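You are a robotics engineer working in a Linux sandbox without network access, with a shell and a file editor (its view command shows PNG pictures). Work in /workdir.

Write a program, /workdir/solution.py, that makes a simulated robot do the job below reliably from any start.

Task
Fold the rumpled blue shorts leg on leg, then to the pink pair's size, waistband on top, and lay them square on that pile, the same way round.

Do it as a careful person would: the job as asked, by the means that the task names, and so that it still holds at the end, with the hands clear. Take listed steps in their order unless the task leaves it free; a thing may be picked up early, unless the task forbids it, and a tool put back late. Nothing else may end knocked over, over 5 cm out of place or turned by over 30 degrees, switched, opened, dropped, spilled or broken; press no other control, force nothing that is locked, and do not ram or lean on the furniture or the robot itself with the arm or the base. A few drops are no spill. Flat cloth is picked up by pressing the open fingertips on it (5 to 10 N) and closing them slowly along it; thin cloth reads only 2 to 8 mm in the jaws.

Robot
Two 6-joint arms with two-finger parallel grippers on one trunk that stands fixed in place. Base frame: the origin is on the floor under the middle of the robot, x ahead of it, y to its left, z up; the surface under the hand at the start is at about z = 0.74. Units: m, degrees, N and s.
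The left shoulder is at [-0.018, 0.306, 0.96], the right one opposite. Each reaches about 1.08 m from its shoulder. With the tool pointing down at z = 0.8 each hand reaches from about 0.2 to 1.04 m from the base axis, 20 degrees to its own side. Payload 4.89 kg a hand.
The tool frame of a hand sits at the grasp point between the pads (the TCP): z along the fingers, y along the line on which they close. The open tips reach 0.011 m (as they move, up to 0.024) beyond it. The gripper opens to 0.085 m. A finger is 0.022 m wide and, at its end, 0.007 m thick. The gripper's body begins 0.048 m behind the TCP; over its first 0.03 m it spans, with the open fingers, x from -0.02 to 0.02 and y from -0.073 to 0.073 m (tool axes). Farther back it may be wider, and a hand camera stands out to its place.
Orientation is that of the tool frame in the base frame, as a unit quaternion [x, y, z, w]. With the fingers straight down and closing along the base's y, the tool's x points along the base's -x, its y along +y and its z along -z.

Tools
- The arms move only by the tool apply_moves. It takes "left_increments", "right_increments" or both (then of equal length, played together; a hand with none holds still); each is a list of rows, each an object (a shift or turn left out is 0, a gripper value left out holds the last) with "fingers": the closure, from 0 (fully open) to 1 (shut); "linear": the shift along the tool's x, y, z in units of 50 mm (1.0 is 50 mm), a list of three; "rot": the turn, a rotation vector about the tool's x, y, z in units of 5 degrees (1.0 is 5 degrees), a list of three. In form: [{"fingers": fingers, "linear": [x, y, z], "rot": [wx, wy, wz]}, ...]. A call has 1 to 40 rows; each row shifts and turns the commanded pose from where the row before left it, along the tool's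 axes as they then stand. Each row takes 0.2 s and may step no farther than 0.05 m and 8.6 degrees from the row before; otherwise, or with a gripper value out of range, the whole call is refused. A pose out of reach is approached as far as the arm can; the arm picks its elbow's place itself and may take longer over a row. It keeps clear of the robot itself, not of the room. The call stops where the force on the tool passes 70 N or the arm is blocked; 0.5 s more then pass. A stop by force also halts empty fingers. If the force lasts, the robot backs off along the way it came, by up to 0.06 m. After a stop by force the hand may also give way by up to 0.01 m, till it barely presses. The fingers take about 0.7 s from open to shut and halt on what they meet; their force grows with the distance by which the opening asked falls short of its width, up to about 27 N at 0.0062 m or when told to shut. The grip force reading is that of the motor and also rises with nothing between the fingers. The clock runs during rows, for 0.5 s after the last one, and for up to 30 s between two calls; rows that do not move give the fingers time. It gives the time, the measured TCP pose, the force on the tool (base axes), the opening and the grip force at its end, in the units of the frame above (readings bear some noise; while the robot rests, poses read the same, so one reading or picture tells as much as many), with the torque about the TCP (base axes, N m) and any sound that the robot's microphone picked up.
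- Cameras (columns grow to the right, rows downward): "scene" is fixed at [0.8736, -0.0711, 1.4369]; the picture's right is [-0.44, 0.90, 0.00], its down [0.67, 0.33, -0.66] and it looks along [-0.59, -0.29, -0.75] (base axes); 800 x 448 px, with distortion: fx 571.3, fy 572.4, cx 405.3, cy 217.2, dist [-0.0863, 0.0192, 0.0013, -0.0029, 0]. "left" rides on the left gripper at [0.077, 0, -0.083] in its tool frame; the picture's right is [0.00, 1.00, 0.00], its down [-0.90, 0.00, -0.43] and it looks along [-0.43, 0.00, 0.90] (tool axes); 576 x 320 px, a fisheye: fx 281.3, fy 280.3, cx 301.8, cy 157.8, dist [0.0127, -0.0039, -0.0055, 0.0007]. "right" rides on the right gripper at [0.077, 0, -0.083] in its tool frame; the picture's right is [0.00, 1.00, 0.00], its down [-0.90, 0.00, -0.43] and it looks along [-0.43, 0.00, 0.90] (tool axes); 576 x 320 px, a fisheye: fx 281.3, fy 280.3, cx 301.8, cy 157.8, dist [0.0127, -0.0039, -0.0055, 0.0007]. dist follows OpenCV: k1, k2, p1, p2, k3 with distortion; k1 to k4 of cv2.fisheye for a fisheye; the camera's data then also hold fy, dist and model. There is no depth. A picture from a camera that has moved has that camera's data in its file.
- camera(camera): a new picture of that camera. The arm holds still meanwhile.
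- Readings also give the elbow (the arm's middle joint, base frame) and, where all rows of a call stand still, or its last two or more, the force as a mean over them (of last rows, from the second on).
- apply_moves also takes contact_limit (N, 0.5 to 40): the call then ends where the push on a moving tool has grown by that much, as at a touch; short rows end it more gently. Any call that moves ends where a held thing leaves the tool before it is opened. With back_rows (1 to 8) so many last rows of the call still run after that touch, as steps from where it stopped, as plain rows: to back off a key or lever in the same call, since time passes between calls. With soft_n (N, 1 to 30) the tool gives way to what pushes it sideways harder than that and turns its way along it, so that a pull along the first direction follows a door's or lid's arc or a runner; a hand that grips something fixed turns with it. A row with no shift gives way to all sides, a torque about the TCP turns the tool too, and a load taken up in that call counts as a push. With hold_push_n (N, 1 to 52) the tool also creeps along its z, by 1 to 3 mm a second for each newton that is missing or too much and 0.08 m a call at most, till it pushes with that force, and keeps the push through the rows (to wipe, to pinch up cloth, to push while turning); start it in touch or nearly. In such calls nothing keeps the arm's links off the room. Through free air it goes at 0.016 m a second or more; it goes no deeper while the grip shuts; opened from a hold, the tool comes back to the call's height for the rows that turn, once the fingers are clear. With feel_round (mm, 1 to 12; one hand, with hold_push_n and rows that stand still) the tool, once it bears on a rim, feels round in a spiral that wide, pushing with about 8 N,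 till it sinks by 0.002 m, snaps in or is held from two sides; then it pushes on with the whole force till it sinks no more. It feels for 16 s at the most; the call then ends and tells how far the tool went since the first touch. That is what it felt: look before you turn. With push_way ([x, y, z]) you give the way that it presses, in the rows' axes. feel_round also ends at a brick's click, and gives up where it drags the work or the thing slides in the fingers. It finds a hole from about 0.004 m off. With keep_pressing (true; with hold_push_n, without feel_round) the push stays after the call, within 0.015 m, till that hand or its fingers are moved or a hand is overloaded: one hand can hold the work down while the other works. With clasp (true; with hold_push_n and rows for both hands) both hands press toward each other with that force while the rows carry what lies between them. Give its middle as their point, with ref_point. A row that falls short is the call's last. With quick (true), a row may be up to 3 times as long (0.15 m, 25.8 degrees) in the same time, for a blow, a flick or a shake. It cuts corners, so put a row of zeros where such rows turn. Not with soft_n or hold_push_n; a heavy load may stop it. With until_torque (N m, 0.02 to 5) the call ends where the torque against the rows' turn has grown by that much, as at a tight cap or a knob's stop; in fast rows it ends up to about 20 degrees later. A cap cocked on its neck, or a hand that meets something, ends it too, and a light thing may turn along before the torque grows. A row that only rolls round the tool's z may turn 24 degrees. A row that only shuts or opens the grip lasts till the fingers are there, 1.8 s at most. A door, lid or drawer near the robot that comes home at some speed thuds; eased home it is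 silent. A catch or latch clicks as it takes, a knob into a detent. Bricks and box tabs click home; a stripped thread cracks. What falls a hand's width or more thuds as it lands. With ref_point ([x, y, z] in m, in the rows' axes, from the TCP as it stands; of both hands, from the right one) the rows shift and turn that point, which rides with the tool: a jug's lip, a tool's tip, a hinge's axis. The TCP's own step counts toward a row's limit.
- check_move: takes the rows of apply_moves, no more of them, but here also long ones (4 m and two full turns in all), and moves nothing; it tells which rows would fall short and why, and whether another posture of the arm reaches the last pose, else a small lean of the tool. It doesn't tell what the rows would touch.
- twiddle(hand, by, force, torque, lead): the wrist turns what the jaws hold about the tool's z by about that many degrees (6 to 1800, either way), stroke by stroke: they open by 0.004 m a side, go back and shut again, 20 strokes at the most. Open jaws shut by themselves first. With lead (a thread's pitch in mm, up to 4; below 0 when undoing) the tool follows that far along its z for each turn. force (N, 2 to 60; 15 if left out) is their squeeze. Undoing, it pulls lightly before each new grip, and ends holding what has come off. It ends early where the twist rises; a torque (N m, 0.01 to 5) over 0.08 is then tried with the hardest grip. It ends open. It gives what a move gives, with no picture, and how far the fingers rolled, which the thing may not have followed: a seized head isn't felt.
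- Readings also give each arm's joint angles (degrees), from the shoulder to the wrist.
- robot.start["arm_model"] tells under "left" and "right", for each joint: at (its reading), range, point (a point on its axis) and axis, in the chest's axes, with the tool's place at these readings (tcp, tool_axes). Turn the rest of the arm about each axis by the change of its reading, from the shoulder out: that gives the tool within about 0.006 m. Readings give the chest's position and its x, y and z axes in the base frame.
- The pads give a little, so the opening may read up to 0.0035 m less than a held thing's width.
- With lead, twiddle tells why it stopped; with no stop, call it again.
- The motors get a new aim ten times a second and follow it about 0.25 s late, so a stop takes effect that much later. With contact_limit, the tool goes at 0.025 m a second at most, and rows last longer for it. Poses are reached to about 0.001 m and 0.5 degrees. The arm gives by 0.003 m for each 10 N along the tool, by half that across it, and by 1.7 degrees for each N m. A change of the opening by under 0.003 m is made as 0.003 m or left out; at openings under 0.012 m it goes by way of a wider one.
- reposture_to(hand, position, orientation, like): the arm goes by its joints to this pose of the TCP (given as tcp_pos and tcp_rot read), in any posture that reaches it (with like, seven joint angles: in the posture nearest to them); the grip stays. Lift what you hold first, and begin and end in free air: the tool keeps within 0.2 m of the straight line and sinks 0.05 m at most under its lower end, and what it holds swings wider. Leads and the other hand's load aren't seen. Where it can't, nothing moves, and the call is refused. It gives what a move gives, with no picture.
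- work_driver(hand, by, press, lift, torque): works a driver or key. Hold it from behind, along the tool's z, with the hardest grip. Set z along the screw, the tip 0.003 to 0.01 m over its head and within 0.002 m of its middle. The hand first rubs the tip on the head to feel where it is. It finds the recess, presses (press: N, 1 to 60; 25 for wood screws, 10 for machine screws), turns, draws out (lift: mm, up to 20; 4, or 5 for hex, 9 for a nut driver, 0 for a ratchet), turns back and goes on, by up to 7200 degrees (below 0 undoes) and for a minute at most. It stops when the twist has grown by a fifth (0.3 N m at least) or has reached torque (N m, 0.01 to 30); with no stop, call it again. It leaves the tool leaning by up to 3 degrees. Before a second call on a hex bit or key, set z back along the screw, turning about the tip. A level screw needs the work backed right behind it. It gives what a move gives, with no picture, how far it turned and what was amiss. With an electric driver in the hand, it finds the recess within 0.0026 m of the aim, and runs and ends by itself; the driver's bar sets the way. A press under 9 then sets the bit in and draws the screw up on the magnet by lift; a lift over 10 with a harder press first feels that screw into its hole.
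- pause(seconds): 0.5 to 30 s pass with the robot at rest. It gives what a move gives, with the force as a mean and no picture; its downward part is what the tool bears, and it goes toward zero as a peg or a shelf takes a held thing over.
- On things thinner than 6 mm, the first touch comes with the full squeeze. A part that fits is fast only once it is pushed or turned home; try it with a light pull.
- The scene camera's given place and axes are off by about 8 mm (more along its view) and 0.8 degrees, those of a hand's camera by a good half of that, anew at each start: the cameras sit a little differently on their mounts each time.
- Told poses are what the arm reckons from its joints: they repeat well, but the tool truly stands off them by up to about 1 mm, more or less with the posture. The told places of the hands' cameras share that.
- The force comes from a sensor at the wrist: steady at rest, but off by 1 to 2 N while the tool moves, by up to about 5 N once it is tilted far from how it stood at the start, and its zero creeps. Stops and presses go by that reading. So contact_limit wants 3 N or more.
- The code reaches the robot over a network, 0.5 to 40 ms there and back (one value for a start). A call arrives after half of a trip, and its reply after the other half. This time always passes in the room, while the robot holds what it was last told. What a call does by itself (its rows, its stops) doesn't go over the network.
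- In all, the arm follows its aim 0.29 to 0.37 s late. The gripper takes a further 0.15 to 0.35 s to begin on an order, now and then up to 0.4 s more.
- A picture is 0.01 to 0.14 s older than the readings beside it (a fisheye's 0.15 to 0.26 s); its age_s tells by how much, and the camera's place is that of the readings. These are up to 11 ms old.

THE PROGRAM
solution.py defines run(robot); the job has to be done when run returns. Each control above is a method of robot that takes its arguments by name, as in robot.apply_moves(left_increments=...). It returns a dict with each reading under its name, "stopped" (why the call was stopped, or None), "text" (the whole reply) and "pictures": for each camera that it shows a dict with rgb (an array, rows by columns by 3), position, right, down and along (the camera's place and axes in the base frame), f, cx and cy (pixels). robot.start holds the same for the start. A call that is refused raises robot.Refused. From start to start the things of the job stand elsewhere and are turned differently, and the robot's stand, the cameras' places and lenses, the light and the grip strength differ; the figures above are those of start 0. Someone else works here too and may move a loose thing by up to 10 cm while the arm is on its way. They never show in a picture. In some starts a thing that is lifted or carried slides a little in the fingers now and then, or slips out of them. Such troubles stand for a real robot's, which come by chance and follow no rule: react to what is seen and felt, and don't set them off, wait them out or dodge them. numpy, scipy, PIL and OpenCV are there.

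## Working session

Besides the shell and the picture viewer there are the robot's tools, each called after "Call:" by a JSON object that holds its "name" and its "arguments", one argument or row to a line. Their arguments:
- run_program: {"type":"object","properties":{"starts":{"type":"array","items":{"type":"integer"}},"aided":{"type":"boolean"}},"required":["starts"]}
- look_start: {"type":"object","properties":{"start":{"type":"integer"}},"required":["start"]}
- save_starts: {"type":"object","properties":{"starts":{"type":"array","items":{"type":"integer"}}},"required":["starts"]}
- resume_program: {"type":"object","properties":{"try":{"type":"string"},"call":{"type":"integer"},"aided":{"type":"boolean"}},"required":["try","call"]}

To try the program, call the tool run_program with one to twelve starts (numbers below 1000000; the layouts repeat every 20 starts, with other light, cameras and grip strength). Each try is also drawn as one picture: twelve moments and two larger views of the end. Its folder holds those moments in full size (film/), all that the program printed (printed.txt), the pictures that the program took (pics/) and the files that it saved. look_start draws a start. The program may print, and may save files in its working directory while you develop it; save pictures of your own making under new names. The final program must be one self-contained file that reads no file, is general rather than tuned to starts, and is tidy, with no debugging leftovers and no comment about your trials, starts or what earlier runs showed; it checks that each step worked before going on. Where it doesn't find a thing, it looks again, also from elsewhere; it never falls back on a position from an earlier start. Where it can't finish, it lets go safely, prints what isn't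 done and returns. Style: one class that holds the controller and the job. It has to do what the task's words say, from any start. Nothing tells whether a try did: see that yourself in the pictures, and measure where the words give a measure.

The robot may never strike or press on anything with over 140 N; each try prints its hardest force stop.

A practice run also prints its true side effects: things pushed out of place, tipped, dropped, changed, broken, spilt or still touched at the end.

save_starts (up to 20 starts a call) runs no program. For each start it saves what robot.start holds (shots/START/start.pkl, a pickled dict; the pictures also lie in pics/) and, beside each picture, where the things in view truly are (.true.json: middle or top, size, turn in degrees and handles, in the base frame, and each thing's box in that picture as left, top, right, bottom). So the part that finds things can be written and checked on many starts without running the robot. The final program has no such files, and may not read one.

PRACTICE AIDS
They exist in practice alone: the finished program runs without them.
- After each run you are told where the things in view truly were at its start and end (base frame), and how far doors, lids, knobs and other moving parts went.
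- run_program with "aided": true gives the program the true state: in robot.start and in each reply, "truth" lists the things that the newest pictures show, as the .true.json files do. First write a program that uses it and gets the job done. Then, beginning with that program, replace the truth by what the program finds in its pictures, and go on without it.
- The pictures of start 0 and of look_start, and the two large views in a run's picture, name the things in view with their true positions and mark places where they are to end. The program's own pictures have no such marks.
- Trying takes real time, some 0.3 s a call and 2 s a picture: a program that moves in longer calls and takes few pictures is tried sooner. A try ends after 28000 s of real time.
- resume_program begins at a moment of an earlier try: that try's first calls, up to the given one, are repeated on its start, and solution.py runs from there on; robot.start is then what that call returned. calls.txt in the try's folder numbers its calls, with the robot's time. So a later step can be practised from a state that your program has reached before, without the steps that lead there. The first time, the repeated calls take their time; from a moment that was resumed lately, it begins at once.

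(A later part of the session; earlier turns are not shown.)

```bash
cd /workdir && sed -n 1,520p dev/main.py
```

```text
"""Folds the blue shorts leg on leg, then to the pink pair's size, and lays them on that pile.

A pose is [x, y, z, yaw, lean_x, lean_y]: the place of the shut fingertips, the tool's turn about
the vertical, and how far the fingers swing from straight down toward the base's x and y (degrees).
"""
from itertools import combinations, permutations, product
from types import SimpleNamespace

import cv2
import numpy as np
from scipy import ndimage, optimize
from scipy.spatial.transform import Rotation as Rot

HANDS = ("left", "right")
SIDE = {"left": 1.0, "right": -1.0}
OTHER = {"left": "right", "right": "left"}
TABLE = 0.74        # height of the table
PILE = 0.032        # height of the pile on it
JAW = 0.085         # widest opening
TIP = 0.023         # from the TCP to the shut fingertips
STRETCHED = 0.80    # from shoulder to wrist, arm nearly straight
CAMERA = np.array([0.077, 0.0, -0.083 - TIP])                   # from the fingertips, in tool axes
GIRTH = np.array([0.085, 0.085, 0.08, 0.08, 0.08, 0.07, 0.04])  # room around each point of an arm's skeleton
CELL = 0.002        # of the map on which pictures are merged
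GRID = np.stack(np.meshgrid(np.arange(0.1, 1.3, CELL), np.arange(-1.1, 1.1, CELL), indexing="ij"), -1)
LAST_REDO = 48      # the last step at which an untidy fold is undone
MOST_STEPS = 64
MOST_SETBACKS = 8   # in a row

# How hanging shorts are laid out, by the kind of hold: (share of the way, height, offset to the left).
SWEEPS = {"narrow": ((0, 0.49, 0), (0.7, 0.155, -0.08), (1, 0.012, 0)),
          "wide": ((0, 0.53, 0), (0, 0.42, 0), (0.1, 0.35, 0), (0.3, 0.31, 0), (1, 0.012, 0)),
          "waist": ((0, 0.53, 0), (0, 0.45, 0), (1, 0.012, 0))}


def unit(v):
    return np.asarray(v, float) / (np.linalg.norm(v) + 1e-12)


def distance(a, b):
    return np.linalg.norm(np.subtract(a, b), axis=-1)


def heading(v):
    return float(np.degrees(np.arctan2(v[1], v[0])))


def toward(angle):
    return np.array([np.cos(np.radians(angle)), np.sin(np.radians(angle))])


def left_of(v):
    return np.array([-v[1], v[0]])


def wrap(angle, period=360.0):
    return (angle + period / 2) % period - period / 2


# ---------------------------------------------------------------- the arms

def pose_at(xy, height, yaw, lean=(0.0, 0.0)):
    return np.array([xy[0], xy[1], TABLE + height, yaw, lean[0], lean[1]])


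def axes(pose):
    swing = Rot.from_rotvec([pose[5], -pose[4], 0.0], degrees=True)
    return (swing * Rot.from_rotvec([0.0, 0.0, pose[3]], degrees=True)).as_matrix() * [-1, 1, -1]


def shortening(opening):
    """How far the fingertips draw back as the jaws open."""
    return TIP + 0.0332 - np.sqrt(0.0572 ** 2 - (opening / 2 - 0.006) ** 2)


def shoulder(hand):
    return np.array([0.06, 0.42 * SIDE[hand], 0.96])


def pan(hand, wrist):
    """The heading of the arm's plane when its wrist is there."""
    d = wrist[:2] - shoulder(hand)[:2]
    return heading(d) + SIDE[hand] * np.degrees(np.arcsin(min(0.134 / np.linalg.norm(d), 1.0)))


def skeleton(hand, pose):
    """Both sides of the elbow, the three wrist joints, the gripper's body and its camera."""
    R = axes(pose)
    wrist = pose[:3] - (0.242 + TIP) * R[:, 2]
    out = np.append(toward(pan(hand, wrist)), 0.0)
    across = np.append(left_of(out), 0.0)
    offset = 0.134 * SIDE[hand] * across
    knuckle = wrist - 0.1 * unit(np.cross(R[:, 2], across))
    arm = knuckle + offset - shoulder(hand)
    length = np.linalg.norm(arm)
    rise = np.arctan2(arm[2], arm @ out) + np.arccos(min((0.425 ** 2 + length ** 2 - 0.392 ** 2) / (0.85 * length), 1.0))
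    elbow = shoulder(hand) + 0.425 * (np.cos(rise) * out + [0, 0, np.sin(rise)])
    return np.array([elbow - offset, elbow, knuckle + offset, knuckle, wrist,
                     pose[:3] - 0.09 * R[:, 2], pose[:3] + R @ CAMERA])


def trespass(poses, room):
    """By how much the poses overstep the arms' reach, the walls, the table and each other (m)."""
    over, beads = [], []
    for hand, pose in poses.items():
        bones = skeleton(hand, pose)
        over += [distance(bones[2], shoulder(hand)) - STRETCHED,
                 0.3 - distance(bones[4, :2], shoulder(hand)[:2]),
                 max(np.max(bones[:, 0] + GIRTH), pose[0] + 0.04) - room.back,
                 room.side - min(np.min(bones[:, 1] - GIRTH), pose[1] - 0.03),
                 min(pose[2], TABLE + 0.1) + 0.045 - bones[6, 2]]
        chain = np.column_stack([bones, 0.88 * GIRTH])
        beads.append(np.linspace(chain[:-1], chain[1:], 6).reshape(-1, 4))
    if len(beads) == 2:
        a, b = beads[0][:, None], beads[1]
        over.append(np.max(a[..., 3] + b[:, 3] - distance(a[..., :3], b[:, :3])))
    return np.maximum(over, 0.0)


def leaned(poses, room):
    """The poses with the fingers leaned by as little as makes them workable."""
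    def with_lean(extra):
        return {h: p + [0, 0, 0, 0, *e] for (h, p), e in zip(poses.items(), extra.reshape(-1, 2))}

    def cost(extra):
        return np.append(extra, 2000 * trespass(with_lean(extra), room))

    if not trespass(poses, room).any():
        return poses
    return with_lean(optimize.least_squares(cost, np.ones(2 * len(poses)), bounds=(-55, 55), ftol=1e-3, max_nfev=30).x)


def workable(poses, room):
    """The leaned poses, drawn in toward easy reach together where leaning is not enough."""
    for _ in range(30):
        result = leaned(poses, room)
        over = trespass(result, room).max()
        if over < 0.006:
            break
        inward = unit([0.55, 0.0] - np.mean([p[:2] for p in poses.values()], 0)) * [1.0, 0.3]
        poses = {h: p + [*unit(inward) * max(over, 0.01), 0, 0, 0, 0] for h, p in poses.items()}
    return result


# ---------------------------------------------------------------- the pictures

def project(pic, points):
    """Pixels of base-frame points in a hand camera's fisheye picture, and their angle off its axis."""
    x, y, z = np.moveaxis((points - pic.position) @ pic.axes, -1, 0)
    r = np.hypot(x, y) + 1e-12
    angle = np.arctan2(r, z)
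    bent = angle * np.polyval([*pic.dist[3::-1], 1.0], angle ** 2) / r
    return np.stack([pic.f * x * bent + pic.cx, pic.fy * y * bent + pic.cy], -1).astype(np.float32), angle


def past_fingers(pic, pose):
    """The pixels that the open fingers of the camera's own hand leave free."""
    mask = np.ones(pic.rgb.shape[:2], np.uint8)
    parts = (((-0.016, 0.016), (0.037, 0.057), (-0.053, -0.008)), ((-0.02, 0.022), (0.034, 0.072), (-0.073, -0.045)))
    for side, part in product((-1, 1), parts):
        box = np.array(list(product(*part))) * [1, side, 1]
        cv2.fillConvexPoly(mask, cv2.convexHull(project(pic, pose[:3] + box @ axes(pose).T)[0].astype(np.int32)), 0)
    return mask


def top_view(pictures, height):
    """The pictures merged into a map of the level plane that high over the table."""
    plane = np.dstack([GRID, np.full(GRID.shape[:2], TABLE + height)])
    total, weights = np.zeros(plane.shape), np.zeros(plane.shape[:2])
    for pic in pictures:
        pixels, angle = project(pic, plane)
        weight = cv2.remap(pic.free, pixels, None, cv2.INTER_NEAREST) * (angle < 0.98) / distance(plane, pic.position) ** 16
        total += cv2.remap(pic.rgb, pixels, None, cv2.INTER_LINEAR, borderMode=cv2.BORDER_REPLICATE) * weight[..., None]
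        weights += weight
    rgb = total / np.maximum(weights, 1e-9)[..., None]
    r, g, b = np.log(cv2.GaussianBlur(rgb, (0, 0), 0.8) + 5).transpose(2, 0, 1)
    cold, magenta = b - r, r + b - 2 * g
    return SimpleNamespace(rgb=rgb, seen=weights > 0, cold=cold, magenta=magenta, blue=cold > 0.14,
                           pink=(magenta > 0.15) & (cold > -0.62) & (cold < 0.05))


def trued(pic, error):
    """The picture with its camera's turn, shift and focal length corrected."""
    return SimpleNamespace(**{**vars(pic), "axes": pic.axes @ Rot.from_rotvec(error[:3]).as_matrix(),
                              "position": pic.position + pic.axes @ error[3:6],
                              "f": pic.f * (1 + error[6]), "fy": pic.fy * (1 + error[6])})


def matches(first, second):
    """Where the same details lie on the maps of two pictures."""
    views = [top_view([pic], 0.01) for pic in (first, second)]
    grey = [v.rgb[..., 0] / (cv2.GaussianBlur(v.rgb[..., 0], (0, 0), 6) + 10) for v in views]
    grey = [np.clip(250 * g - 110, 0, 255).astype(np.uint8) for g in grey]
    shared = ndimage.minimum_filter(views[0].seen & views[1].seen, 41).astype(np.uint8)
    spots = cv2.goodFeaturesToTrack(grey[0], 80, 0.02, 8, mask=shared, blockSize=9)
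    if spots is None:
        return np.zeros((2, 0, 3))
    moved, found, _ = cv2.calcOpticalFlowPyrLK(*grey, spots, None, winSize=(25, 25), maxLevel=1)
    return [np.insert(GRID[0, 0] + CELL * p[found == 1][:, ::-1], 2, TABLE + 0.01, 1) for p in (spots, moved)]


def camera_error(pictures):
    """The correction under which pictures taken at one place, with the hand turned, agree best."""
    pairs = [(pair, matches(*pair)) for pair in combinations(pictures, 2)]

    def corrected(pic, points, error):
        x, y, z = ((points - pic.position) @ pic.axes).T
        pic, off = trued(pic, error), np.hypot(x, y) + 1e-9
        rays = np.column_stack([x, y, off / np.tan(np.arctan2(off, z) / (1 + error[6]))]) @ pic.axes.T
        return (pic.position + rays * (points[:, 2:] - pic.position[2]) / rays[:, 2:])[:, :2]

    def misfit(error):
        apart = np.vstack([corrected(a, here, error) - corrected(b, there, error) for (a, b), (here, there) in pairs])
        return np.append(np.arcsinh(apart / 0.0007), error / np.repeat([0.008, 0.004, 0.012], [3, 3, 1]))

    return optimize.least_squares(misfit, np.zeros(7), x_scale=0.005).x


def patch(mask, least=0.012):
    """The largest patch in a mask of the map, or None if it is smaller than `least` (m^2)."""
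    labels, _ = ndimage.label(ndimage.binary_opening(mask, np.ones((3, 3))))
    sizes = np.bincount(labels.ravel(), minlength=2)[1:] * CELL ** 2
    if sizes.max() < least:
        return None
    mask = ndimage.binary_fill_holes(labels == 1 + sizes.argmax())
    contour = cv2.findContours(mask.astype(np.uint8), cv2.RETR_EXTERNAL, cv2.CHAIN_APPROX_NONE)[0][0][:, 0]
    points = GRID[mask]
    return SimpleNamespace(mask=mask, points=points, centre=points.mean(0), area=len(points) * CELL ** 2,
                           outline=GRID[contour[:, 1], contour[:, 0]])


def creased(view, shape):
    """The points of the cloth that lie in the shadow of a crease."""
    grey = cv2.GaussianBlur(np.log(view.rgb.sum(2) + 15), (0, 0), 1.5)
    return GRID[(ndimage.grey_closing(grey, 11) - grey > 0.09) & ndimage.minimum_filter(shape.mask, 11)]


def extreme(shape, direction):
    return shape.outline[np.argmax(shape.outline @ direction)]


def inward(shape, point):
    return unit(shape.points[distance(shape.points, point) < 0.045].mean(0) - point)


def corners(shape):
    """The outline's outward corners, each with its angle."""
    angles = np.array([np.sum(distance(shape.points, p) < 0.04) for p in shape.outline[::2]]) * CELL ** 2 * 360 / (np.pi * 0.04 ** 2)
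    angles += np.linspace(0, 0.01, len(angles))
    sharp = (angles == ndimage.minimum_filter1d(angles, 21, mode="wrap")) & (angles < 150)
    return list(zip(shape.outline[::2][sharp], angles[sharp]))


def notches(shape):
    """The deepest point of each bay in the outline."""
    hull = np.sort(cv2.convexHull(shape.outline.astype(np.float32), returnPoints=False).ravel())
    for a, b in zip(hull, np.append(hull[1:], hull[0] + len(shape.outline))):
        bay = np.take(shape.outline, range(a, b + 1), 0, mode="wrap")
        depth = np.abs((bay - bay[0]) @ left_of(unit(bay[-1] - bay[0])))
        if depth.max() > 0.03:
            yield bay[depth > depth.max() - 0.004].mean(0)


def find_waistband(shape):
    """The waistband's ends and the crotch, if the shorts lie spread with these in their outline."""
    best = None
    for ((a, angle_a), (b, angle_b)), crotch in product(combinations(corners(shape), 2), notches(shape)):
        middle, across = (a + b) / 2, unit(a - b)
        down = left_of(across) * np.sign(left_of(across) @ (crotch - middle))
        bulge = distance(np.linspace(a, b, 12)[:, None], shape.outline).min(1).max()
        flaws = [(distance(a, b) - 0.345) / 0.055, ((crotch - middle) @ down - 0.278) / 0.042, (crotch - middle) @ across / 0.08,
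                 bulge / 0.035, max(angle_a, angle_b) / 145, 0.115 / shape.area, np.max((shape.outline - middle) @ down) / 0.51]
        if np.abs(flaws).max() < 1 and (best is None or np.linalg.norm(flaws) < best.flaw):
            best = SimpleNamespace(ends=(a, b), middle=middle, down=down, crotch=crotch, bulge=bulge, flaw=np.linalg.norm(flaws))
    return best


def lies_flat(shape, waist, leeway):
    """Whether the shorts lie smooth, with both legs side by side and pointing away from the robot."""
    down = unit(waist.crotch - waist.middle)
    probes = [waist.crotch + down * along + left_of(down) * side * out
              for side in (-1, 1) for along, out in ((0.135, 0.1), (0.125, 0.17), (0.0, 0.2))]
    flaws = [(0.22 - shape.area) / 0.012, waist.bulge / 0.015, len(shape.creases) / 650,
             np.sum(distance(shape.creases, waist.crotch - 0.1 * down) < 0.11) / 150]
    return (max(flaws) < leeway and distance(*waist.ends) > 0.335 and abs(heading(down)) < 50
            and all(distance(shape.points, p).min() < 0.004 for p in probes))


def find_strip(shape, leeway):
    """The shorts' long axis, from the waistband to the hems, if they lie smoothly leg on leg."""
    axis = np.linalg.eigh(np.cov(shape.points.T))[1][:, 1]
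    axis *= -np.sign(np.sum(((shape.points - shape.centre) @ axis) ** 3))
    waist_in, waist_out, hem_in, hem_out = (extreme(shape, a * axis + b * left_of(axis)) for a, b in ((-1, -0.9), (-1, 0.7), (1, -0.8), (1, 0.8)))
    flaws = [(distance(waist_in, waist_out) - 0.17) / 0.022, (distance(hem_in, hem_out) - 0.26) / 0.03,
             (distance(waist_in, hem_in) - 0.455) / 0.02, (distance(waist_out, hem_out) - 0.472) / 0.022,
             (shape.area - 0.114) / 0.006, np.sum((shape.creases - shape.centre) @ axis < 0) / 320, len(shape.creases) / 1300]
    return axis if np.abs(flaws).max() < leeway else None


def find_pile(shape):
    """The pink pair's middle, size and outline about the middle, the way from its fold to its waistband, and that to its open side."""
    centre, size, angle = cv2.minAreaRect(shape.outline.astype(np.float32))
    empty = centre - shape.centre
    out = toward(angle if size[0] > size[1] else angle + 90)
    up, out = (way * np.sign(way @ empty) for way in (left_of(out), out))
    return SimpleNamespace(centre=np.array(centre), size=np.sort(size), outline=shape.outline - centre, up=up, out=out)


def on_pile(pile, points):
    """The points in the pile's own axes."""
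    return (points - pile.centre) @ np.column_stack([pile.up, pile.out])


def off_pile(pile, points):
    """How far the points lie outside the pile's edges."""
    return np.max(np.abs(on_pile(pile, points)) - pile.size / 2, -1)


def untidiness(packet, pile):
    """The worst way in which the folded shorts differ from the pile under them; 1 is the most that is still neat."""
    outline = on_pile(pile, packet.outline)
    beyond = np.array([-outline.min(0), outline.max(0)]) - pile.size / 2 - [[0.003, 0.0], [0.003, 0.007]]
    apart = distance(packet.outline[:, None], pile.centre + pile.outline).min(1)
    grey = np.log(packet.view.rgb.sum(2) + 15)
    ripples = cv2.GaussianBlur(grey, (0, 0), 2.5) - cv2.GaussianBlur(grey, (0, 0), 8)
    seat = np.abs(on_pile(pile, GRID) + pile.size / 2 - 0.11).max(-1) < 0.07
    pink = patch(packet.view.pink, 0.002)
    return max(np.abs(beyond).max() / 0.015, np.abs(beyond.sum(0)).max() / 0.018, apart.mean() / 0.012, ripples[seat].std() / 0.032,
               len(packet.creases) / 2200, off_pile(pile, pink.outline).max() / 0.018 if pink else 0.0)


def find_room(view, shorts, pink):
    """The table's near edge, the walls behind it and beside the pile, and where other things begin on its left."""
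    xs, ys = GRID[:, 0, 0], GRID[0, :, 1]
    bare = view.seen & ~ndimage.maximum_filter(shorts.mask | pink.mask, 13)
    colour = np.ma.array(view.cold, mask=~bare | (np.abs(ys - shorts.centre[1]) > 0.3))
    step = np.ma.median(np.abs(sum(np.roll(colour, i, 0) - np.roll(colour, -i, 0) for i in range(1, 7)) / 5), 1).filled(1.0)
    edges = xs[(step > 0.18) & (step == ndimage.maximum_filter1d(step, 15))]
    near = np.max(edges[edges < shorts.centre[0] - 0.1], initial=xs[0])
    back = np.min(edges[edges > shorts.centre[0] + 0.1], initial=xs[-1])
    rows = (xs > near + 0.03) & (xs < back - 0.03)
    things = bare & ((np.abs(view.cold - np.ma.median(colour[rows])) > 0.42) | (view.magenta > 0.11))
    things = ndimage.binary_opening(things, np.ones((5, 5)))[rows].any(0)
    left = np.min(ys[things & (ys > shorts.points[:, 1].max())], initial=shorts.centre[1] + 0.5)
    return SimpleNamespace(near=near, back=back - 0.01, left=left - 0.01, side=pink.points[:, 1].min() - 0.025)


# ---------------------------------------------------------------- the robot and its job

class Setback(Exception):
    """A step went wrong; the hands let go and the job goes on from what is then seen."""


class ShortsFolder:
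    def __init__(self, robot):
        self.robot = robot
        self.state = robot.start
        self.errors = {h: np.zeros(7) for h in HANDS}
        self.room = SimpleNamespace(back=np.inf, side=-np.inf)
        self.middle = None      # of the free part of the table, between the pile and the other things
        self.pile = None
        self.home = None        # where the pile belongs, once it has been drawn out
        self.drawn = False
        self.done = ["found"]   # what has been done to the shorts, step by step
        self.let_go = []        # where both hands last laid down their corners
        self.misses = 0         # pinches in a row that caught nothing
        self.steps = 0

    # Moving

    def pose(self, hand):
        R = Rot.from_quat(self.state[hand + "_tcp_rot"]).as_matrix()
        tip = self.state[hand + "_tcp_pos"] + TIP * R[:, 2]
        _, _, z, w = Rot.from_matrix(R * [-1, 1, -1]).as_quat()
        arm = pan(hand, tip - 0.265 * R[:, 2])
        lean = unit(R[:2, 2]) * np.degrees(np.arccos(min(-R[2, 2], 1.0)))
        return np.array([*tip, arm + wrap(2 * heading((w, z)) - arm), *lean])

    def send(self, rows, **options):
        self.state = self.robot.apply_moves(**{h + "_increments": r for h, r in rows.items()}, **options)
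        if self.state["stopped"]:
            raise Setback(self.state["stopped"])

    def follow(self, path, speed, opening=None):
        """Takes the hands in straight lines through a list of {hand: pose}."""
        step, turn = 0.2 * speed, 15.0 if speed > 0.22 else 7.0
        at = {h: self.pose(h) for h in path[0]}
        rows = {h: [] for h in at}
        for goal in path:
            count = int(max(max(distance(goal[h][:3], at[h][:3]) / step, distance(goal[h][3:], at[h][3:]) / turn) for h in at)) + 1
            for h in at:
                line = np.linspace(at[h], goal[h], count + 1)
                for a, b in zip(line, line[1:]):
                    A, B = axes(a), axes(b)
                    shift = b[:3] - a[:3] - TIP * (B[:, 2] - A[:, 2])
                    rows[h].append({"linear": (A.T @ shift / 0.05).tolist(),
                                    "rot": (Rot.from_matrix(A.T @ B).as_rotvec(degrees=True) / 5).tolist(),
                                    **({} if opening is None else {"fingers": 1 - opening / JAW})})
            at = goal
        for i in range(0, max(map(len, rows.values())), 40):
            self.send({h: r[i:i + 40] for h, r in rows.items()}, quick=speed > 0.22)
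        if any(distance(self.pose(h)[:3], at[h][:3]) > 0.025 for h in at):
            raise Setback("a hand fell short of its goal")

    def move(self, path, speed=0.4, opening=None):
        """Follows the path, with the fingers leaned as reach, the walls and the other arm demand."""
        at = {h: self.pose(h) for h in path[0]}
        steps, stride = [], 0.2 * speed * max(int(0.62 / speed), 1)
        for goal in path:
            count = int(max(distance(goal[h][:3], at[h][:3]) for h in at) / stride) + 1
            steps += [workable({h: at[h] + (goal[h] - at[h]) * (i + 1) / count for h in at}, self.room) for i in range(count)]
            at = goal
        self.follow(steps, speed, opening)

    def lifted(self, hands, by, onward=(0.0, 0.0)):
        return {h: self.pose(h) + [*onward, by, 0, 0, 0] for h in hands}

    # Looking

    def look(self, places, yaws, height=0.54, roll=0.0):
        """Pictures from straight above the places, {hand: xy}."""
        goals = {}
        for h, xy in places.items():
            goals[h] = pose_at(xy, height, yaws[h], [roll, 0] - 15 * toward(yaws[h]))
            goals[h][:3] -= axes(goals[h]) @ CAMERA
        self.move([goals], opening=JAW)
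        self.state = self.robot.pause(seconds=0.5)
        pictures = []
        for h in places:
            pic = SimpleNamespace(**self.robot.camera(camera=h)["pictures"][h])
            pic.axes = np.column_stack([pic.right, pic.down, pic.along])
            pic.free = past_fingers(pic, self.pose(h))
            pictures.append(trued(pic, self.errors[h]))
        return pictures

    def look_around(self, xy, yaw=90.0, roll=0.0):
        return self.look({h: np.add(xy, [0, 0.18 * SIDE[h]]) for h in HANDS}, {h: yaw * SIDE[h] for h in HANDS}, roll=roll)

    def get_bearings(self):
        """Finds the shorts and the pile, trues the hand cameras and measures the free part of the table."""
        for place in ((0.52, 0.05), (0.7, 0.05), (0.52, 0.3)):
            view = top_view(self.look_around(place, 0.0), 0.02)
            shorts, pink = patch(view.blue), patch(view.pink)
            if shorts and pink:
                break
        else:
            raise Setback("the blue shorts and the pink pair are not both in sight")
        self.room.side = pink.points[:, 1].min() - 0.025
        looks = [self.look_around(shorts.centre, *turn) for turn in ((0, 0), (90, 18), (90, -10))]
        pictures = []
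        for h, own in zip(HANDS, zip(*looks)):
            self.errors[h] = camera_error(own)
            pictures += [trued(pic, self.errors[h]) for pic in own]
        pink = self.see_pile(pink.centre)
        view = top_view(pictures, 0.0)
        self.room = find_room(view, patch(view.blue) or shorts, pink)
        self.centre_work()

    def centre_work(self):
        self.middle = np.array([self.room.near + self.room.back, self.room.left + self.pile.centre[1] + self.pile.size[1] / 2]) / 2

    def search(self, colour, height, look, about):
        """The patch of that colour; `look` is tried from further places until it is seen whole."""
        pictures = []
        for shift in ((0, 0), (0.15, -0.15), (-0.1, 0.15), (0.2, 0.2)):
            pictures += look(about + shift)
            view = top_view(pictures, height)
            shape = patch(getattr(view, colour))
            if shape and view.seen[ndimage.maximum_filter(shape.mask, 7)].all():
                shape.creases, shape.view = creased(view, shape), view
                return shape
        raise Setback(f"the {colour} shorts are not in sight")

    def look_at_pile(self, xy):
        return self.look({"right": xy + [0, 0.07]}, {"right": 0.0}, 0.5)

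    def see_pile(self, about):
        pink = self.search("pink", PILE - 0.004, self.look_at_pile, about)
        pile = find_pile(pink)
        if self.pile and (np.abs(pile.size - self.pile.size).max() > 0.015 or min(pile.up @ self.pile.up, pile.out @ self.pile.out) < 0):
            raise Setback("the pile is partly hidden")
        self.pile = pile
        return pink

    def survey(self):
        """The shorts on the table; the pile is looked at again if it shows where it should not."""
        shorts = self.search("blue", 0.008, self.look_around, self.middle - [0.05, 0])
        pink = patch(shorts.view.pink)
        if pink and off_pile(self.pile, pink.outline).max() > 0.03:
            self.see_pile(self.pile.centre)
            if not self.drawn:
                self.centre_work()
        return shorts

    # Holding cloth

    def pinchable(self, xy):
        """Whether the fingers keep clear there of the table's edge, the wall and the pile's edge."""
        return self.room.near + 0.025 < xy[0] < self.room.back - 0.04 and not -0.04 < off_pile(self.pile, xy) < 0.05

    def plan_pinches(self, grips, turn, free=0.0):
        """The best poses for {hand: (xy, heading of the jaws)} from which the hands can turn on by `turn`, and their cost."""
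        choices = []
        for h, (xy, jaws) in grips.items():
            options = []
            for flip, off, pitch in product((-90, 90), np.arange(-free, free + 1, 30.0), range(-32, 33, 8)):
                yaw = pan(h, xy) + wrap(jaws + flip + off - pan(h, xy))
                height = PILE * (off_pile(self.pile, xy) < 0.01) + 0.003 + 0.011 * abs(np.sin(np.radians(pitch)))
                pose = pose_at(xy, height, yaw, pitch * toward(yaw))
                twist = max(abs(yaw - pan(h, xy)), abs(yaw + turn + 25))
                options.append((abs(pitch) + 0.4 * abs(off) + 0.02 * twist + 10 * max(twist - 135, 0) + 1e4 * trespass({h: pose}, self.room).max(), pose))
            choices.append(sorted(options, key=lambda option: option[0])[:14])
        plans = [(dict(zip(grips, poses)), sum(costs)) for costs, poses in (zip(*pair) for pair in product(*choices))]
        return min(((poses, cost + 1e4 * trespass(poses, self.room).max()) for poses, cost in plans), key=lambda plan: plan[1])

    def pinch(self, poses, opening, thickness=0.0):
        """Presses the open fingertips on the cloth, closes them along it and lifts it a little."""
        def tips(height):
            return {h: p + [*(shortening(opening) * axes(p)[:, 2] + [0, 0, height]), 0, 0, 0] for h, p in poses.items()}
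```

```bash
cd /workdir && sed -n 520,900p dev/main.py
```

```text
        self.misses += 1
        self.move([tips(0.1)], opening=opening)
        self.follow([tips(0.03), tips(0.01), tips(0.003), tips(0.0)], 0.2)
        for _ in range(3):
            light = [h for h in poses if self.state[h + "_ft_force"][2] < 5.0]
            if light:
                self.send({h: [{}] * 4 for h in light}, hold_push_n=7)
        widths = [*np.linspace(opening, 0.014, int(opening / 0.008)), 0.0]
        closing = [{"fingers": 1 - b / JAW, "linear": [0, 0, (shortening(b) - shortening(a)) / 0.05]} for a, b in zip(widths, widths[1:])]
        self.send({h: closing + [{}] * 5 + [{"linear": (axes(p)[2] * rise / 0.05).tolist()} for rise in (0.002, 0.002, 0.004, 0.004, 0.008)]
                   for h, p in poses.items()})
        self.tighten(poses)
        if not all(self.holds(h) and self.state[h + "_grip_width"] > thickness for h in poses):
            raise Setback("a pinch caught too little cloth")
        self.misses = 0
        self.done.append("lifted")

    def tighten(self, hands):
        """Shuts weak grips anew."""
        for _ in range(2):
            weak = [h for h in hands if self.state[h + "_grip_force"] < 14]
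            if weak:
                self.send({h: [{"fingers": 1 - (self.state[h + "_grip_width"] + 0.003) / JAW}, {"fingers": 1.0}] for h in weak})

    def holds(self, hand):
        return 0.0002 < self.state[hand + "_grip_width"] < 0.03

    def carry(self, path, speed=0.18):
        self.move(path, speed)
        if not all(map(self.holds, path[0])):
            raise Setback("the cloth slipped out of a hand")

    def release(self, hands, opening=0.045, onward=(0.0, 0.0)):
        """Lets go, after easing any stretch that would make the cloth spring, and tips the held edge over `onward`."""
        if len(hands) == 2 and self.tension() > 1.5:
            now = {h: self.pose(h) for h in hands}
            ease = unit(now["left"][:3] - now["right"][:3]) * min(0.0005 * self.tension(), 0.008)
            self.follow([{h: now[h] - [*SIDE[h] * ease, 0, 0, 0] for h in hands}], 0.1)
        self.send({h: [{"fingers": 1 - opening / JAW}] for h in hands})
        self.let_go = [self.pose(h)[:2] for h in hands]
        self.move([self.lifted(hands, rise, onward) for rise in (0.02, 0.1)], 0.2)

    def hold(self):
        """What both hands hold, as (middle x, y, height, heading from right to left, span), and a function from such figures to poses."""
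        now = {h: self.pose(h) for h in HANDS}
        line, middle = now["left"][:2] - now["right"][:2], (now["left"] + now["right"]) / 2

        def poses(x, y, height, angle, span, tilt=0.0):
            half = span / 2 * toward(tilt)
            return {h: pose_at((x, y) + SIDE[h] * half[0] * toward(angle), height - SIDE[h] * half[1],
                               now[h][3] + wrap(angle - heading(line))) for h in HANDS}

        return np.array([*middle[:2], middle[2] - TABLE, 90 + wrap(heading(line) - 90), np.linalg.norm(line)]), poses

    def tension(self):
        line = unit(self.pose("left")[:3] - self.pose("right")[:3])
        return np.subtract(self.state["right_ft_force"], self.state["left_ft_force"]) @ line / 2

    def stand_aside(self, hand):
        y = max(self.middle[1] + 0.45, 0.3) if hand == "left" else self.middle[1] - 0.42
        self.move([{hand: pose_at((0.45, y), 0.4, 0.0)}], opening=JAW)

    # Laying the shorts out flat

    def trail(self, hand):
        """Lets the shorts hang free from one hand and draws them out along the table."""
        start = self.pose(hand)
        ends = {"left": self.room.left - 0.09, "right": self.pile.centre[1] + self.pile.size[1] / 2 + 0.09}
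        first, last = (np.array([self.middle[0] - 0.08, y]) for y in (ends[OTHER[hand]] + 0.1 * SIDE[hand], ends[hand]))
        self.carry([{hand: pose_at(start[:2], max(start[2] - TABLE, 0.45), start[3])}, {hand: pose_at(first, 0.64, start[3])}], 0.22)
        self.carry([{hand: pose_at(first + t * (last - first), height, start[3])} for t, height in ((0, 0.54), (0.2, 0.46), (1, 0.04))])
        self.release([hand])
        self.let_go = []
        self.done[-1] = "shaken out"

    def shake_out(self, grip):
        """Picks the shorts up by their top layer alone, so that whatever is folded falls open."""
        poses, _ = min((self.plan_pinches({h: grip}, 0.0, 60) for h in HANDS), key=lambda plan: plan[1])
        hand, = poses
        self.stand_aside(OTHER[hand])
        self.pinch(poses, 0.042 if self.misses else 0.03)
        self.trail(hand)

    def top_grip(self, shorts):
        """Inside the sharpest corner; after each miss it is the next sharpest, and the shorts' middle comes last."""
        points = [point for point, _ in sorted(corners(shorts), key=lambda corner: corner[1])]
        grips = [(point + 0.04 * inward(shorts, point), heading(inward(shorts, point)) + 90) for point in points]
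        grips = [grip for grip in grips if self.pinchable(grip[0])]
        grips.append((min(shorts.points[::25], key=lambda p: distance(p, shorts.centre) - self.pinchable(p)), 90.0))
        return grips[self.misses % len(grips)]

    def plan_pair(self, grips, free):
        """Shares two grips out between the hands."""
        plans = []
        for left, right in permutations(grips):
            turn = wrap(90 - heading(left[0] - right[0]))
            if abs(turn) < 125:
                poses, cost = self.plan_pinches({"left": left, "right": right}, turn, free)
                plans.append((poses, cost + 0.3 * abs(turn)))
        return min(plans, key=lambda plan: plan[1])[0]

    def spread(self, widest, slack):
        """Lifts what both hands hold, stretches it and lays it out toward the robot. Gives the span at which it was taut."""
        start, poses = self.hold()

        def level(x, height, span):
            y = np.clip(0.0, self.middle[1] - 0.045, self.middle[1] + 0.03) if slack else self.middle[1] - 0.015
            return np.array([x, min(y, self.room.left - 0.165 - span / 2), height, 90, span])

        x, span = max(self.room.near + 0.17, 0.46), start[4] - 0.005
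        self.carry([poses(*start + (level(x, 0.53, span) - start) * [t, t, rise, t, 1])
                    for t, rise in ((0.05, 0.2), (0.25, 0.45), (0.5, 0.7), (0.75, 0.9), (1, 1))], 0.22)
        while span < widest and self.tension() < 2.2:
            span += 0.025 if slack and self.tension() < 1.0 else 0.007
            self.carry([poses(*level(x, 0.53, span))])
        taut = span - 0.0008 * self.tension()
        span = min(taut - slack, 0.6)
        narrowing = max(span - 2 * (self.room.left - self.middle[1] - 0.125), 0)
        kind = "waist" if not slack else "wide" if taut > 0.45 else "narrow"
        end = max(self.room.near + 0.05, np.clip(self.room.near + 0.105, 0.35, 0.52) if kind == "wide" else 0.32)
        far = min(workable(poses(*level(end + 0.56, 0.5, span)), self.room)["left"][0], 1.0)
        self.carry([poses(*level(far + (end - far) * t, height, span - narrowing * t * t) + [0, aside, 0, 0, 0])
                    for t, height, aside in SWEEPS[kind]], 0.48)
        self.release(HANDS)
        return taut

    def corner_grip(self, shorts, point, angle):
        """A sharp corner is pinched from both its edges, a blunt one across its edge; each miss moves the grip inward."""
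        way = inward(shorts, point)
        depth, jaws = (0.022, 90) if (angle < 115) == (self.misses % 2 == 0) else (0.016, 0)
        for more in (0.0, 0.015, 0.03):
            xy = point + (depth + 0.008 * self.misses + more) * way
            if self.pinchable(xy):
                return xy, heading(way) + jaws
        return None

    def open_out(self, shorts, again=False):
        """Spreads the shorts by two sharp corners far apart along one side: new ones, or `again` by those last held."""
        def merit(pair):
            (a, angle_a), (b, angle_b) = pair
            reused = sum(any(distance(p, held) < 0.07 for held in self.let_go) for p in (a, b))
            aside = abs((shorts.centre - a) @ left_of(unit(b - a)))
            return distance(a, b) + aside - 0.002 * (max(angle_a, 95) + max(angle_b, 95)) + (0.11 if again else -0.11) * reused

        usable = [corner for corner in corners(shorts) if self.corner_grip(shorts, *corner)]
        pairs = [pair for pair in combinations(usable, 2) if distance(pair[0][0], pair[1][0]) > 0.22]
        for pair in sorted(pairs, key=merit, reverse=True)[:5]:
            poses = self.plan_pair([self.corner_grip(shorts, *corner) for corner in pair], 60)
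            if trespass(poses, self.room).max() < 0.008:
                self.pinch(poses, 0.04)
                taut = self.spread(0.66, 0.015)
                self.done[-1] = "opened by the hems" if taut > 0.595 else "opened"
                return
        self.shake_out(self.top_grip(shorts))

    def waist_grips(self, waist):
        """Grips across the waistband, near its ends."""
        return [(end + 0.022 * unit(waist.middle - end) + (0.012 + 0.006 * self.misses) * waist.down, heading(waist.down))
                for end in waist.ends]

    def lay_flat(self, shorts, waist):
        """Spreads the shorts by the ends of their waistband, or by other corners if those are out of reach."""
        grips = self.waist_grips(waist)
        poses = self.plan_pair(grips, 30)
        if trespass(poses, self.room).max() > 0.008 or not all(self.pinchable(xy) for xy, _ in grips):
            self.open_out(shorts)
            return
        self.pinch(poses, 0.04)
        self.spread(0.365, 0.0)
        self.done[-1] = "laid flat"

    # Folding

    def fold_legs(self, waist):
        """Lifts the shorts by their centre line, waistband high, so that the legs fall together, and lays them on their side."""
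        down = unit(waist.crotch - waist.middle)
        grips = {"left": (waist.crotch - (0.016 + 0.006 * self.misses) * down, heading(down) + 90),
                 "right": (waist.middle + 0.02 * down, heading(down) + 90)}
        angle, tilt, depth = 68, 30, 0.46
        self.pinch(self.plan_pinches(grips, angle - heading(down))[0], 0.048)
        start, poses = self.hold()
        span, way = start[4], toward(angle - 90)
        reach, drop = span * toward(tilt)
        end = [min(self.room.back - 0.12, 0.93), self.middle[1] - 0.19] + reach / 2 * toward(angle)
        top = np.array([*end - way * (depth + 0.09), depth + 0.035 - drop / 2, angle, span])
        lift = ((0, 0.25, 0), (0, 0.55, 0.1), (0.1, 0.95, 0.3), (0.5, 1, 0.65), (1, 1, 1))
        self.carry([poses(*start + (top - start) * [t, t, rise, turn, 1], tilt) for t, rise, turn in lift])
        brush = [poses(*top + [*way * ahead, -sink, 0, 0], tilt) for ahead, sink in ((0.0, 0.025), (0.15, 0.095))]
        low = poses(*end - way * drop, 0.01 + drop / 2, angle, span, tilt)
        self.carry([*brush, low, {**low, "right": low["right"] + [*way * drop, -drop, 0, 0, 0]}], 0.16)
        self.release(HANDS, 0.03, (0.03, 0.0))
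        self.done[-1] = "leg on leg"

    def fold_grips(self, shorts, axis):
        """Grips near both ends of the line at which the shorts fold to the pile's length and width."""
        length, width = self.pile.size
        folds = []
        for flare in np.arange(11.5, 15.1, 0.5):
            down = toward(heading(axis) - flare)
            along, across = shorts.outline @ down, shorts.outline @ left_of(down)
            fold = np.percentile(along, 1) + length - 0.008
            ends = across[np.abs(along - fold) < 0.012]
            inner, outer = ends[ends < ends.mean()].mean(), ends[ends > ends.mean()].mean()
            grips = {h: (fold * down + at * left_of(down), heading(down)) for h, at in zip(HANDS, (inner + 0.035, outer - 0.03))}
            folds.append((abs(across.max() - inner + 0.01 - width), grips))
        return min(folds, key=lambda fold: fold[0])[1]

    def lay_path(self, centre, span):
        """Holds along which the hanging, folded shorts are laid on a pile there."""
        length, width = self.pile.size
        fold = centre - (length / 2 - 0.022) * self.pile.up + (span / 2 + 0.043 - width / 2) * self.pile.out
        return [(*fold + ahead * self.pile.up, PILE + height, heading(-self.pile.out), span)
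                for ahead, height in ((0.285, 0.295), (0.27, 0.255), (0.14, 0.125), (0.0, 0.015))]

    def fold_onto_pile(self, shorts, axis):
        """Lifts the shorts across the hips, so that they fold to size, and lays them on the pile, waistband on top."""
        grips = self.fold_grips(shorts, axis)
        line = grips["left"][0] - grips["right"][0]
        self.pinch(self.plan_pinches(grips, wrap(heading(-self.pile.out) - heading(line)))[0], 0.065, 0.0045)
        start, poses = self.hold()
        top, *rest = self.lay_path(self.pile.centre, start[4] + 0.005)
        self.carry([poses(*start + (top - start) * [t, t, rise, turn, rise])
                    for t, rise, turn in ((0, 0.4, 0), (0, 0.85, 0), (0.05, 1, 0.3), (0.3, 1, 0.6), (0.7, 1, 0.9), (1, 1, 1))], 0.16)
        self.carry([poses(*hold) for hold in rest], 0.12)
        self.release(HANDS, 0.05)
        self.done[-1] = "on the pile"
        self.stand_aside("left")

    # Bringing the pile within reach of both hands

    def room_needed(self):
        """How far the pile has to come out along the table for both hands to work over it."""
        def fits(hold, most):
            x, y, height, angle, span = hold
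            poses = leaned({h: pose_at((x, y) + SIDE[h] * span / 2 * toward(angle), height, -90) for h in HANDS}, self.room)
            return trespass(poses, self.room).max() < 0.005 and all(np.linalg.norm(p[4:]) < most for p in poses.values())

        for shift in (0.0, *np.arange(0.06, 0.25, 0.02)):
            leans = np.array([45, 45, 35, 25]) + (0 if shift else 8)
            if all(map(fits, self.lay_path(self.pile.centre + [0, shift], 0.21), leans)):
                break
        return shift

    def draw_pile(self, by):
        """Slides the pile to the left under the right hand's fingertips."""
        if self.home is None:
            self.home = self.pile.centre
        spot = self.pile.centre + [-0.005, 0.045]
        self.move([{"right": pose_at(spot, PILE + 0.08, -90)}], opening=JAW)
        self.follow([{"right": pose_at(spot, PILE - shortening(JAW), -90)}], 0.1)
        self.send({"right": [{}] * 5}, hold_push_n=16)
        count = int(by / 0.014) + 1
        self.drawn = True
        self.send({"right": [{"linear": (axes(self.pose("right"))[1] * (by + 0.008) / count / 0.05).tolist()}] * count}, hold_push_n=16)
        self.pile.centre = self.pile.centre + [0, by]
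        self.move([self.lifted(["right"], 0.1)], 0.2)
        self.see_pile(self.pile.centre)

    def push_pile_home(self):
        """Pushes the pile back to its place by its side."""
        def tips(centre, gap, height):
            return {"right": pose_at(centre + [-0.009, self.pile.outline[:, 1].max() + gap], height, -90, (0, -25))}

        self.move([tips(self.pile.centre, 0.045, 0.12)], opening=JAW)
        self.follow([tips(self.pile.centre, 0.045, 0.002)], 0.15)
        self.follow([tips(self.home, 0.005, 0.002)], 0.06)
        self.pile.centre, self.drawn = self.home, False
        self.follow([tips(self.home, 0.05, 0.01), tips(self.home, 0.06, 0.15)], 0.2)

    # The job

    def see_packet(self):
        return self.search("blue", PILE + 0.01, self.look_at_pile, self.pile.centre)

    def finish(self):
        """Checks the shorts on the pile and puts the pile back. If they do not lie neatly, takes them off again."""
        limit = min(0.7 + self.steps / 100, 1.0)
        packet = self.see_packet()
        neat = untidiness(packet, self.pile) < limit
        if self.drawn:
            self.push_pile_home()
            packet = self.see_packet()
            neat = neat and untidiness(packet, self.pile) < limit + 0.25
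        if neat or self.steps > LAST_REDO:
            self.done.append("neat" if neat else "left untidy on the pile")
            return
        self.done.append("found untidy")
        waistband = self.pile.centre + (self.pile.size[0] / 2 - 0.035) * self.pile.up
        if distance(packet.points, waistband).min() < 0.01:
            self.shake_out((waistband, heading(self.pile.out)))

    def fold_to_size(self, shorts, leeway):
        """Brings the pile within reach, or, once it is, folds the shorts onto it."""
        axis = find_strip(shorts, min(leeway, 1.4) + 0.2 * self.drawn)
        if axis is None or self.misses >= 3:
            self.done.append("found untidy")
            self.misses = 0
            return
        if not self.drawn:
            self.see_pile(self.pile.centre)
            shift = self.room_needed()
            if shift:
                self.draw_pile(shift)
                return
        self.fold_onto_pile(shorts, axis)

    def work_toward_leg_on_leg(self, shorts, leeway):
        last = self.done[-1]
        waist = find_waistband(shorts) if self.misses < 3 else None
        in_vain = waist and last == "laid flat" and (distance(*waist.ends) < 0.335 or self.done[-3:] == [last] * 3)
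        bunched = shorts.area < 0.09 and last not in ("found", "shaken out")
        if waist and lies_flat(shorts, waist, leeway + self.misses):
            self.fold_legs(waist)
        elif waist and not in_vain:
            self.lay_flat(shorts, waist)
        elif bunched or last == "found untidy" or self.misses >= 3 or all(step.startswith("opened") for step in self.done[-5:]):
            self.shake_out(self.top_grip(shorts))
        else:
            self.open_out(shorts, last == "opened by the hems" and self.done[-2] != last and shorts.area > 0.145)

    def advance(self):
        """Looks at the shorts and does the step that they call for."""
        leeway = min(1 + self.steps / 40, 2.0)
        if self.middle is None:
            self.get_bearings()
        elif self.done[-1] == "on the pile":
            self.finish()
        elif self.done[-1] == "leg on leg":
            self.fold_to_size(self.survey(), leeway)
        elif self.drawn:
            self.stand_aside("left")
            self.push_pile_home()
        else:
            self.work_toward_leg_on_leg(self.survey(), leeway)

    def recover(self):
        """Lays down whatever still hangs from a hand, lets go and lifts the hands clear."""
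        for attempt in range(5):
            hanging = [h for h in HANDS if self.holds(h) and self.pose(h)[2] > TABLE + 0.15]
            try:
                if hanging and attempt < 2:
                    self.send({OTHER[hanging[0]]: [{"fingers": 0.0}]})
                    self.stand_aside(OTHER[hanging[0]])
                    self.trail(hanging[0])
                else:
                    self.send({h: [{"fingers": 0.4}] for h in HANDS})
                    self.move([self.lifted(HANDS, 0.1)], 0.2)
                return
            except (Setback, self.robot.Refused) as trouble:
                print("While letting go:", trouble)

    def work(self):
        setbacks = 0
        while (self.done[-1] not in ("neat", "left untidy on the pile")
               and self.steps < MOST_STEPS + 3 * self.drawn and setbacks < MOST_SETBACKS):
            self.steps += 1
            try:
                self.advance()
                setbacks = 0
            except (Setback, self.robot.Refused) as trouble:
                print("Setback:", trouble)
                setbacks += 1
                self.recover()
        if self.done[-1] == "neat":
            print("Done: the blue shorts lie neatly folded on the pile.")
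        else:
            print("Not done: the blue shorts do not lie neatly folded on the pile; they were last", self.done[-1])
        if self.drawn:
            print("Not done: the pile is not back in its place.")


def run(robot):
    ShortsFolder(robot).work()
```

```bash
cd /workdir && cat dev/build.sh dev/spy.py dev/t_dev.py dev/ed.py dev/bx.sh; ls dev; ls runs | tail -30
```

```text
cd /workdir; (cat dev/main.py dev/spy.py; echo "STEPS_DEV=${1:-12}"; cat dev/t_dev.py) > solution.py

# ======== development only
import time as _t, traceback as _tb
class Spy:
    def __init__(s,robot):
        s.r=robot;s.start=robot.start;s.Refused=robot.Refused;s.n=0;s.t0=_t.time();s.f=open('log.txt','w',buffering=1);s.truth=None;s.things={};s.t=0
        s.tr(robot.start);global SPY;SPY=s
    def tr(s,st):
        for o in st.get('truth') or []:
            s.things[o['name']]=o
            if o['name']=='blue shorts':
                s.truth=o;print('    T',o.get('own_corners'),o.get('neck'),o.get('lies_open'),'top',o.get('top_z'),o.get('corners'),file=s.f)
    def __getattr__(s,name):
        def call(**k):
            st=getattr(s.r,name)(**k);s.n+=1;s.t=st.get('time',s.t)
            o={a:(len(b) if a.endswith('ments') else b) for a,b in k.items() if b is not False}
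            o=' '.join(f"{a.replace('_increments','')}={b}" for a,b in o.items())
            extra=[l[:200] for l in st['text'].split('\n') if any(w in l for w in('reach','stopped','sound','short','slip','clear','heard','meet')) and not l.startswith('tru')]
            if name=='camera': print(f'[{s.n}] camera {o}',file=s.f)
            else: print(f"[{s.n} t={s.t:.0f} r={_t.time()-s.t0:.0f}] {o}",*[f"| {h[0]} {np.round(st[h+'_tcp_pos'],3).tolist()} F{st[h+'_ft_force']} w{st[h+'_grip_width']*1000:.1f} g{st[h+'_grip_force']:.0f}" for h in HANDS if h+'_increments' in k],*['!!'+e for e in extra],file=s.f)
            s.tr(st);return st
        return call
def note(*a): print('  #',*a,file=SPY.f)
_tv=top_view
def top_view(p,h):
    global VIEW;VIEW=_tv(p,h);return VIEW
def show(job,tag,shape=None,pts=(),lines=(),box=None):
    v=VIEW;im=np.clip(v.rgb*(170/max(np.percentile(v.rgb[...,1][v.seen],85),1)),0,255).astype(np.uint8)[::-1,::-1,::-1].copy()
    H,W=im.shape[:2];px=lambda p:(int(round(W-1-(p[1]-GRID[0,0,1])/CELL)),int(round(H-1-(p[0]-GRID[0,0,0])/CELL)))
    if shape:
        for p in shape.outline[::4]: im[px(p)[::-1]]=(255,255,255)
    for l in lines: cv2.polylines(im,[np.array([px(p) for p in l])],True,(0,255,255),1)
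    t=SPY.truth
    if t and 'own_corners' in t:
        for n,p in zip(['H','H','W','W','n'],t['own_corners']+[t['neck']]): cv2.circle(im,px(p),2,(0,0,255),-1);cv2.putText(im,n,px(p),0,.4,(0,0,255),1)
    for p in pts: cv2.circle(im,px(p),4,(0,255,0),1)
    c,r=box or (job.middle,.37);a,b=px(c+r);n=int(2*r/CELL)
    im=np.pad(im,((200,200),(200,200),(0,0)))[b+200:b+200+n,a+200:a+200+n].copy()
    cv2.putText(im,f'{SPY.n} {tag}',(3,n-5),0,.45,(0,255,255),1)
    cv2.imwrite(f'v{SPY.n:03d}_{tag.split()[0]}.png',im)
STARTS= [(0.5545, -0.0814), (0.5577, 0.0542), (0.5438, 0.1358), (0.56, 0.0202), (0.5437, 0.1365), (0.4737, 0.0186), (0.5667, 0.3462), (0.537, 0.1614), (0.6899, 0.2535), (0.6615, 0.2617), (0.5109, 0.2304), (0.5601, 0.0247), (0.5593, 0.254), (0.649, 0.2517), (0.5972, 0.0573), (0.6639, 0.2889), (0.4735, -0.0262), (0.5506, 0.105), (0.5186, 0.2129), (0.5595, -0.0428)]
MOST_STEPS=STEPS_DEV
def print(*a,file=None):
    import builtins
    builtins.print(*a,file=file) if file else note('PRINT',*[str(k)[:150] for k in a])
_ut=untidiness
def untidiness(p,pile):
    o=on_pile(pile,p.outline);b=np.array([-o.min(0),o.max(0)])-pile.size/2;u=_ut(p,pile)
    note('PACKET %.2f'%u,'near,left,far,right',(b.ravel()*1000).round(),'size',np.ptp(o,axis=0).round(3),'apart %.4f'%distance(p.outline[:,None],pile.centre+pile.outline).min(1).mean(),'creases %.0f'%(len(p.creases)*.04),'t',SPY.t)
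    show(JOB,'end %.2f'%u,None,lines=[(pile.centre+pile.outline)[::5]],box=(pile.centre,.22));return u
class Dev(ShortsFolder):
    def survey(j):
        s=super().survey();v=VIEW;globals()['VIEW']=s.view;w=find_waistband(s);cs=corners(s);st=j.done[-1]=='leg on leg'
        what=('strip' if find_strip(s,1+len(j.done)/30+j.misses+.2*j.drawn) is not None else 'badstrip') if st else 'flat' if w and lies_flat(s,w,1+len(j.done)/30+j.misses) else 'waist' if w else 'heap'
        note('STATE',j.done[-1],'->',what,'t %.0f'%SPY.t,'area %.3f'%s.area,'creases %.0f'%(len(s.creases)*.04),[int(a) for _,a in cs],w and np.round([distance(*w.ends),distance(w.middle,w.crotch),w.bulge],3))
        show(j,what+' %.3f c%.0f '%(s.area,len(s.creases)*.04)+j.done[-1].split()[-1],s,[p for p,_ in cs],[[*w.ends,w.crotch]] if w else [])
        return s
    def get_bearings(j):
        super().get_bearings();r=j.room;c=j.pile.centre
        note('pile',c.round(4),j.pile.size.round(3),round(heading(j.pile.up),1),'room',np.round([r.near-c[0],r.back-c[0],r.side-c[1],r.left-c[1]],3))
        note({h:(m*1000).round(1).tolist() for h,m in j.errors.items()})
    def see_pile(j,a):
        r=super().see_pile(a);note('seen pile',j.pile.centre.round(4),j.pile.size.round(3),round(heading(j.pile.up),1));return r
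    def spread(j,*a):
        t=super().spread(*a);note('taut %.3f'%t);return t
def run(robot):
    global JOB
    robot=Spy(robot);JOB=Dev(robot)
    try: JOB.work()
    except Exception: note(_tb.format_exc())
    note('DONE',JOB.done,'t',robot.t)
s=open('/workdir/dev/main.py').read()
def between(a,b,new):
    global s
    i=s.index(a);j=s.index(b,i) if b else len(s)
    s=s[:i]+new+s[j:]
def rep(a,b):
    global s
    assert s.count(a)==1,(a,s.count(a));s=s.replace(a,b)
def save(): open('/workdir/dev/main.py','w').write(s)
cd /workdir; (cat dev/main.py dev/spy.py; echo "STEPS_DEV=12;SEED=${2:-0}"; cat dev/t_dev.py dev/$1.py) > solution.py
build.sh
bx.sh
cdb.py
core.py
dbg.py
e1.py
e10.py
e2.py
e3.py
e4.py
e5.py
e6.py
e7.py
e8.py
e9.py
ed.py
fake.py
fitpair.py
folds.py
geo.py
hang.py
holds.py
j1.py
j2.py
j3.py
j4.py
kin.py
last.py
lib.py
m1.png
m2.png
m3s.py
main.py
main_029.py
main_031.py
main_034.py
main_035.py
mkdb.py
mont.py
o.png
off.py
pk.py
qdb.py
resume_tail.py
rows.py
sp.py
spy.py
st.py
sum.py
t1.py
t_all.py
t_bear.py
t_dev.py
t_force.py
t_lay.py
v.py
wl.py
x1.py
x2.py
033_start2
033_start3
033_start5
033_start6
033_start7
033_start9
034_start0
034_start1
034_start11
034_start12
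034_start16
034_start18
034_start2
034_start3
034_start5
034_start6
034_start7
034_start9
035_start100
035_start104
035_start105
035_start108
035_start110
035_start113
035_start114
035_start115
035_start116
035_start117
035_start118
035_start119
```

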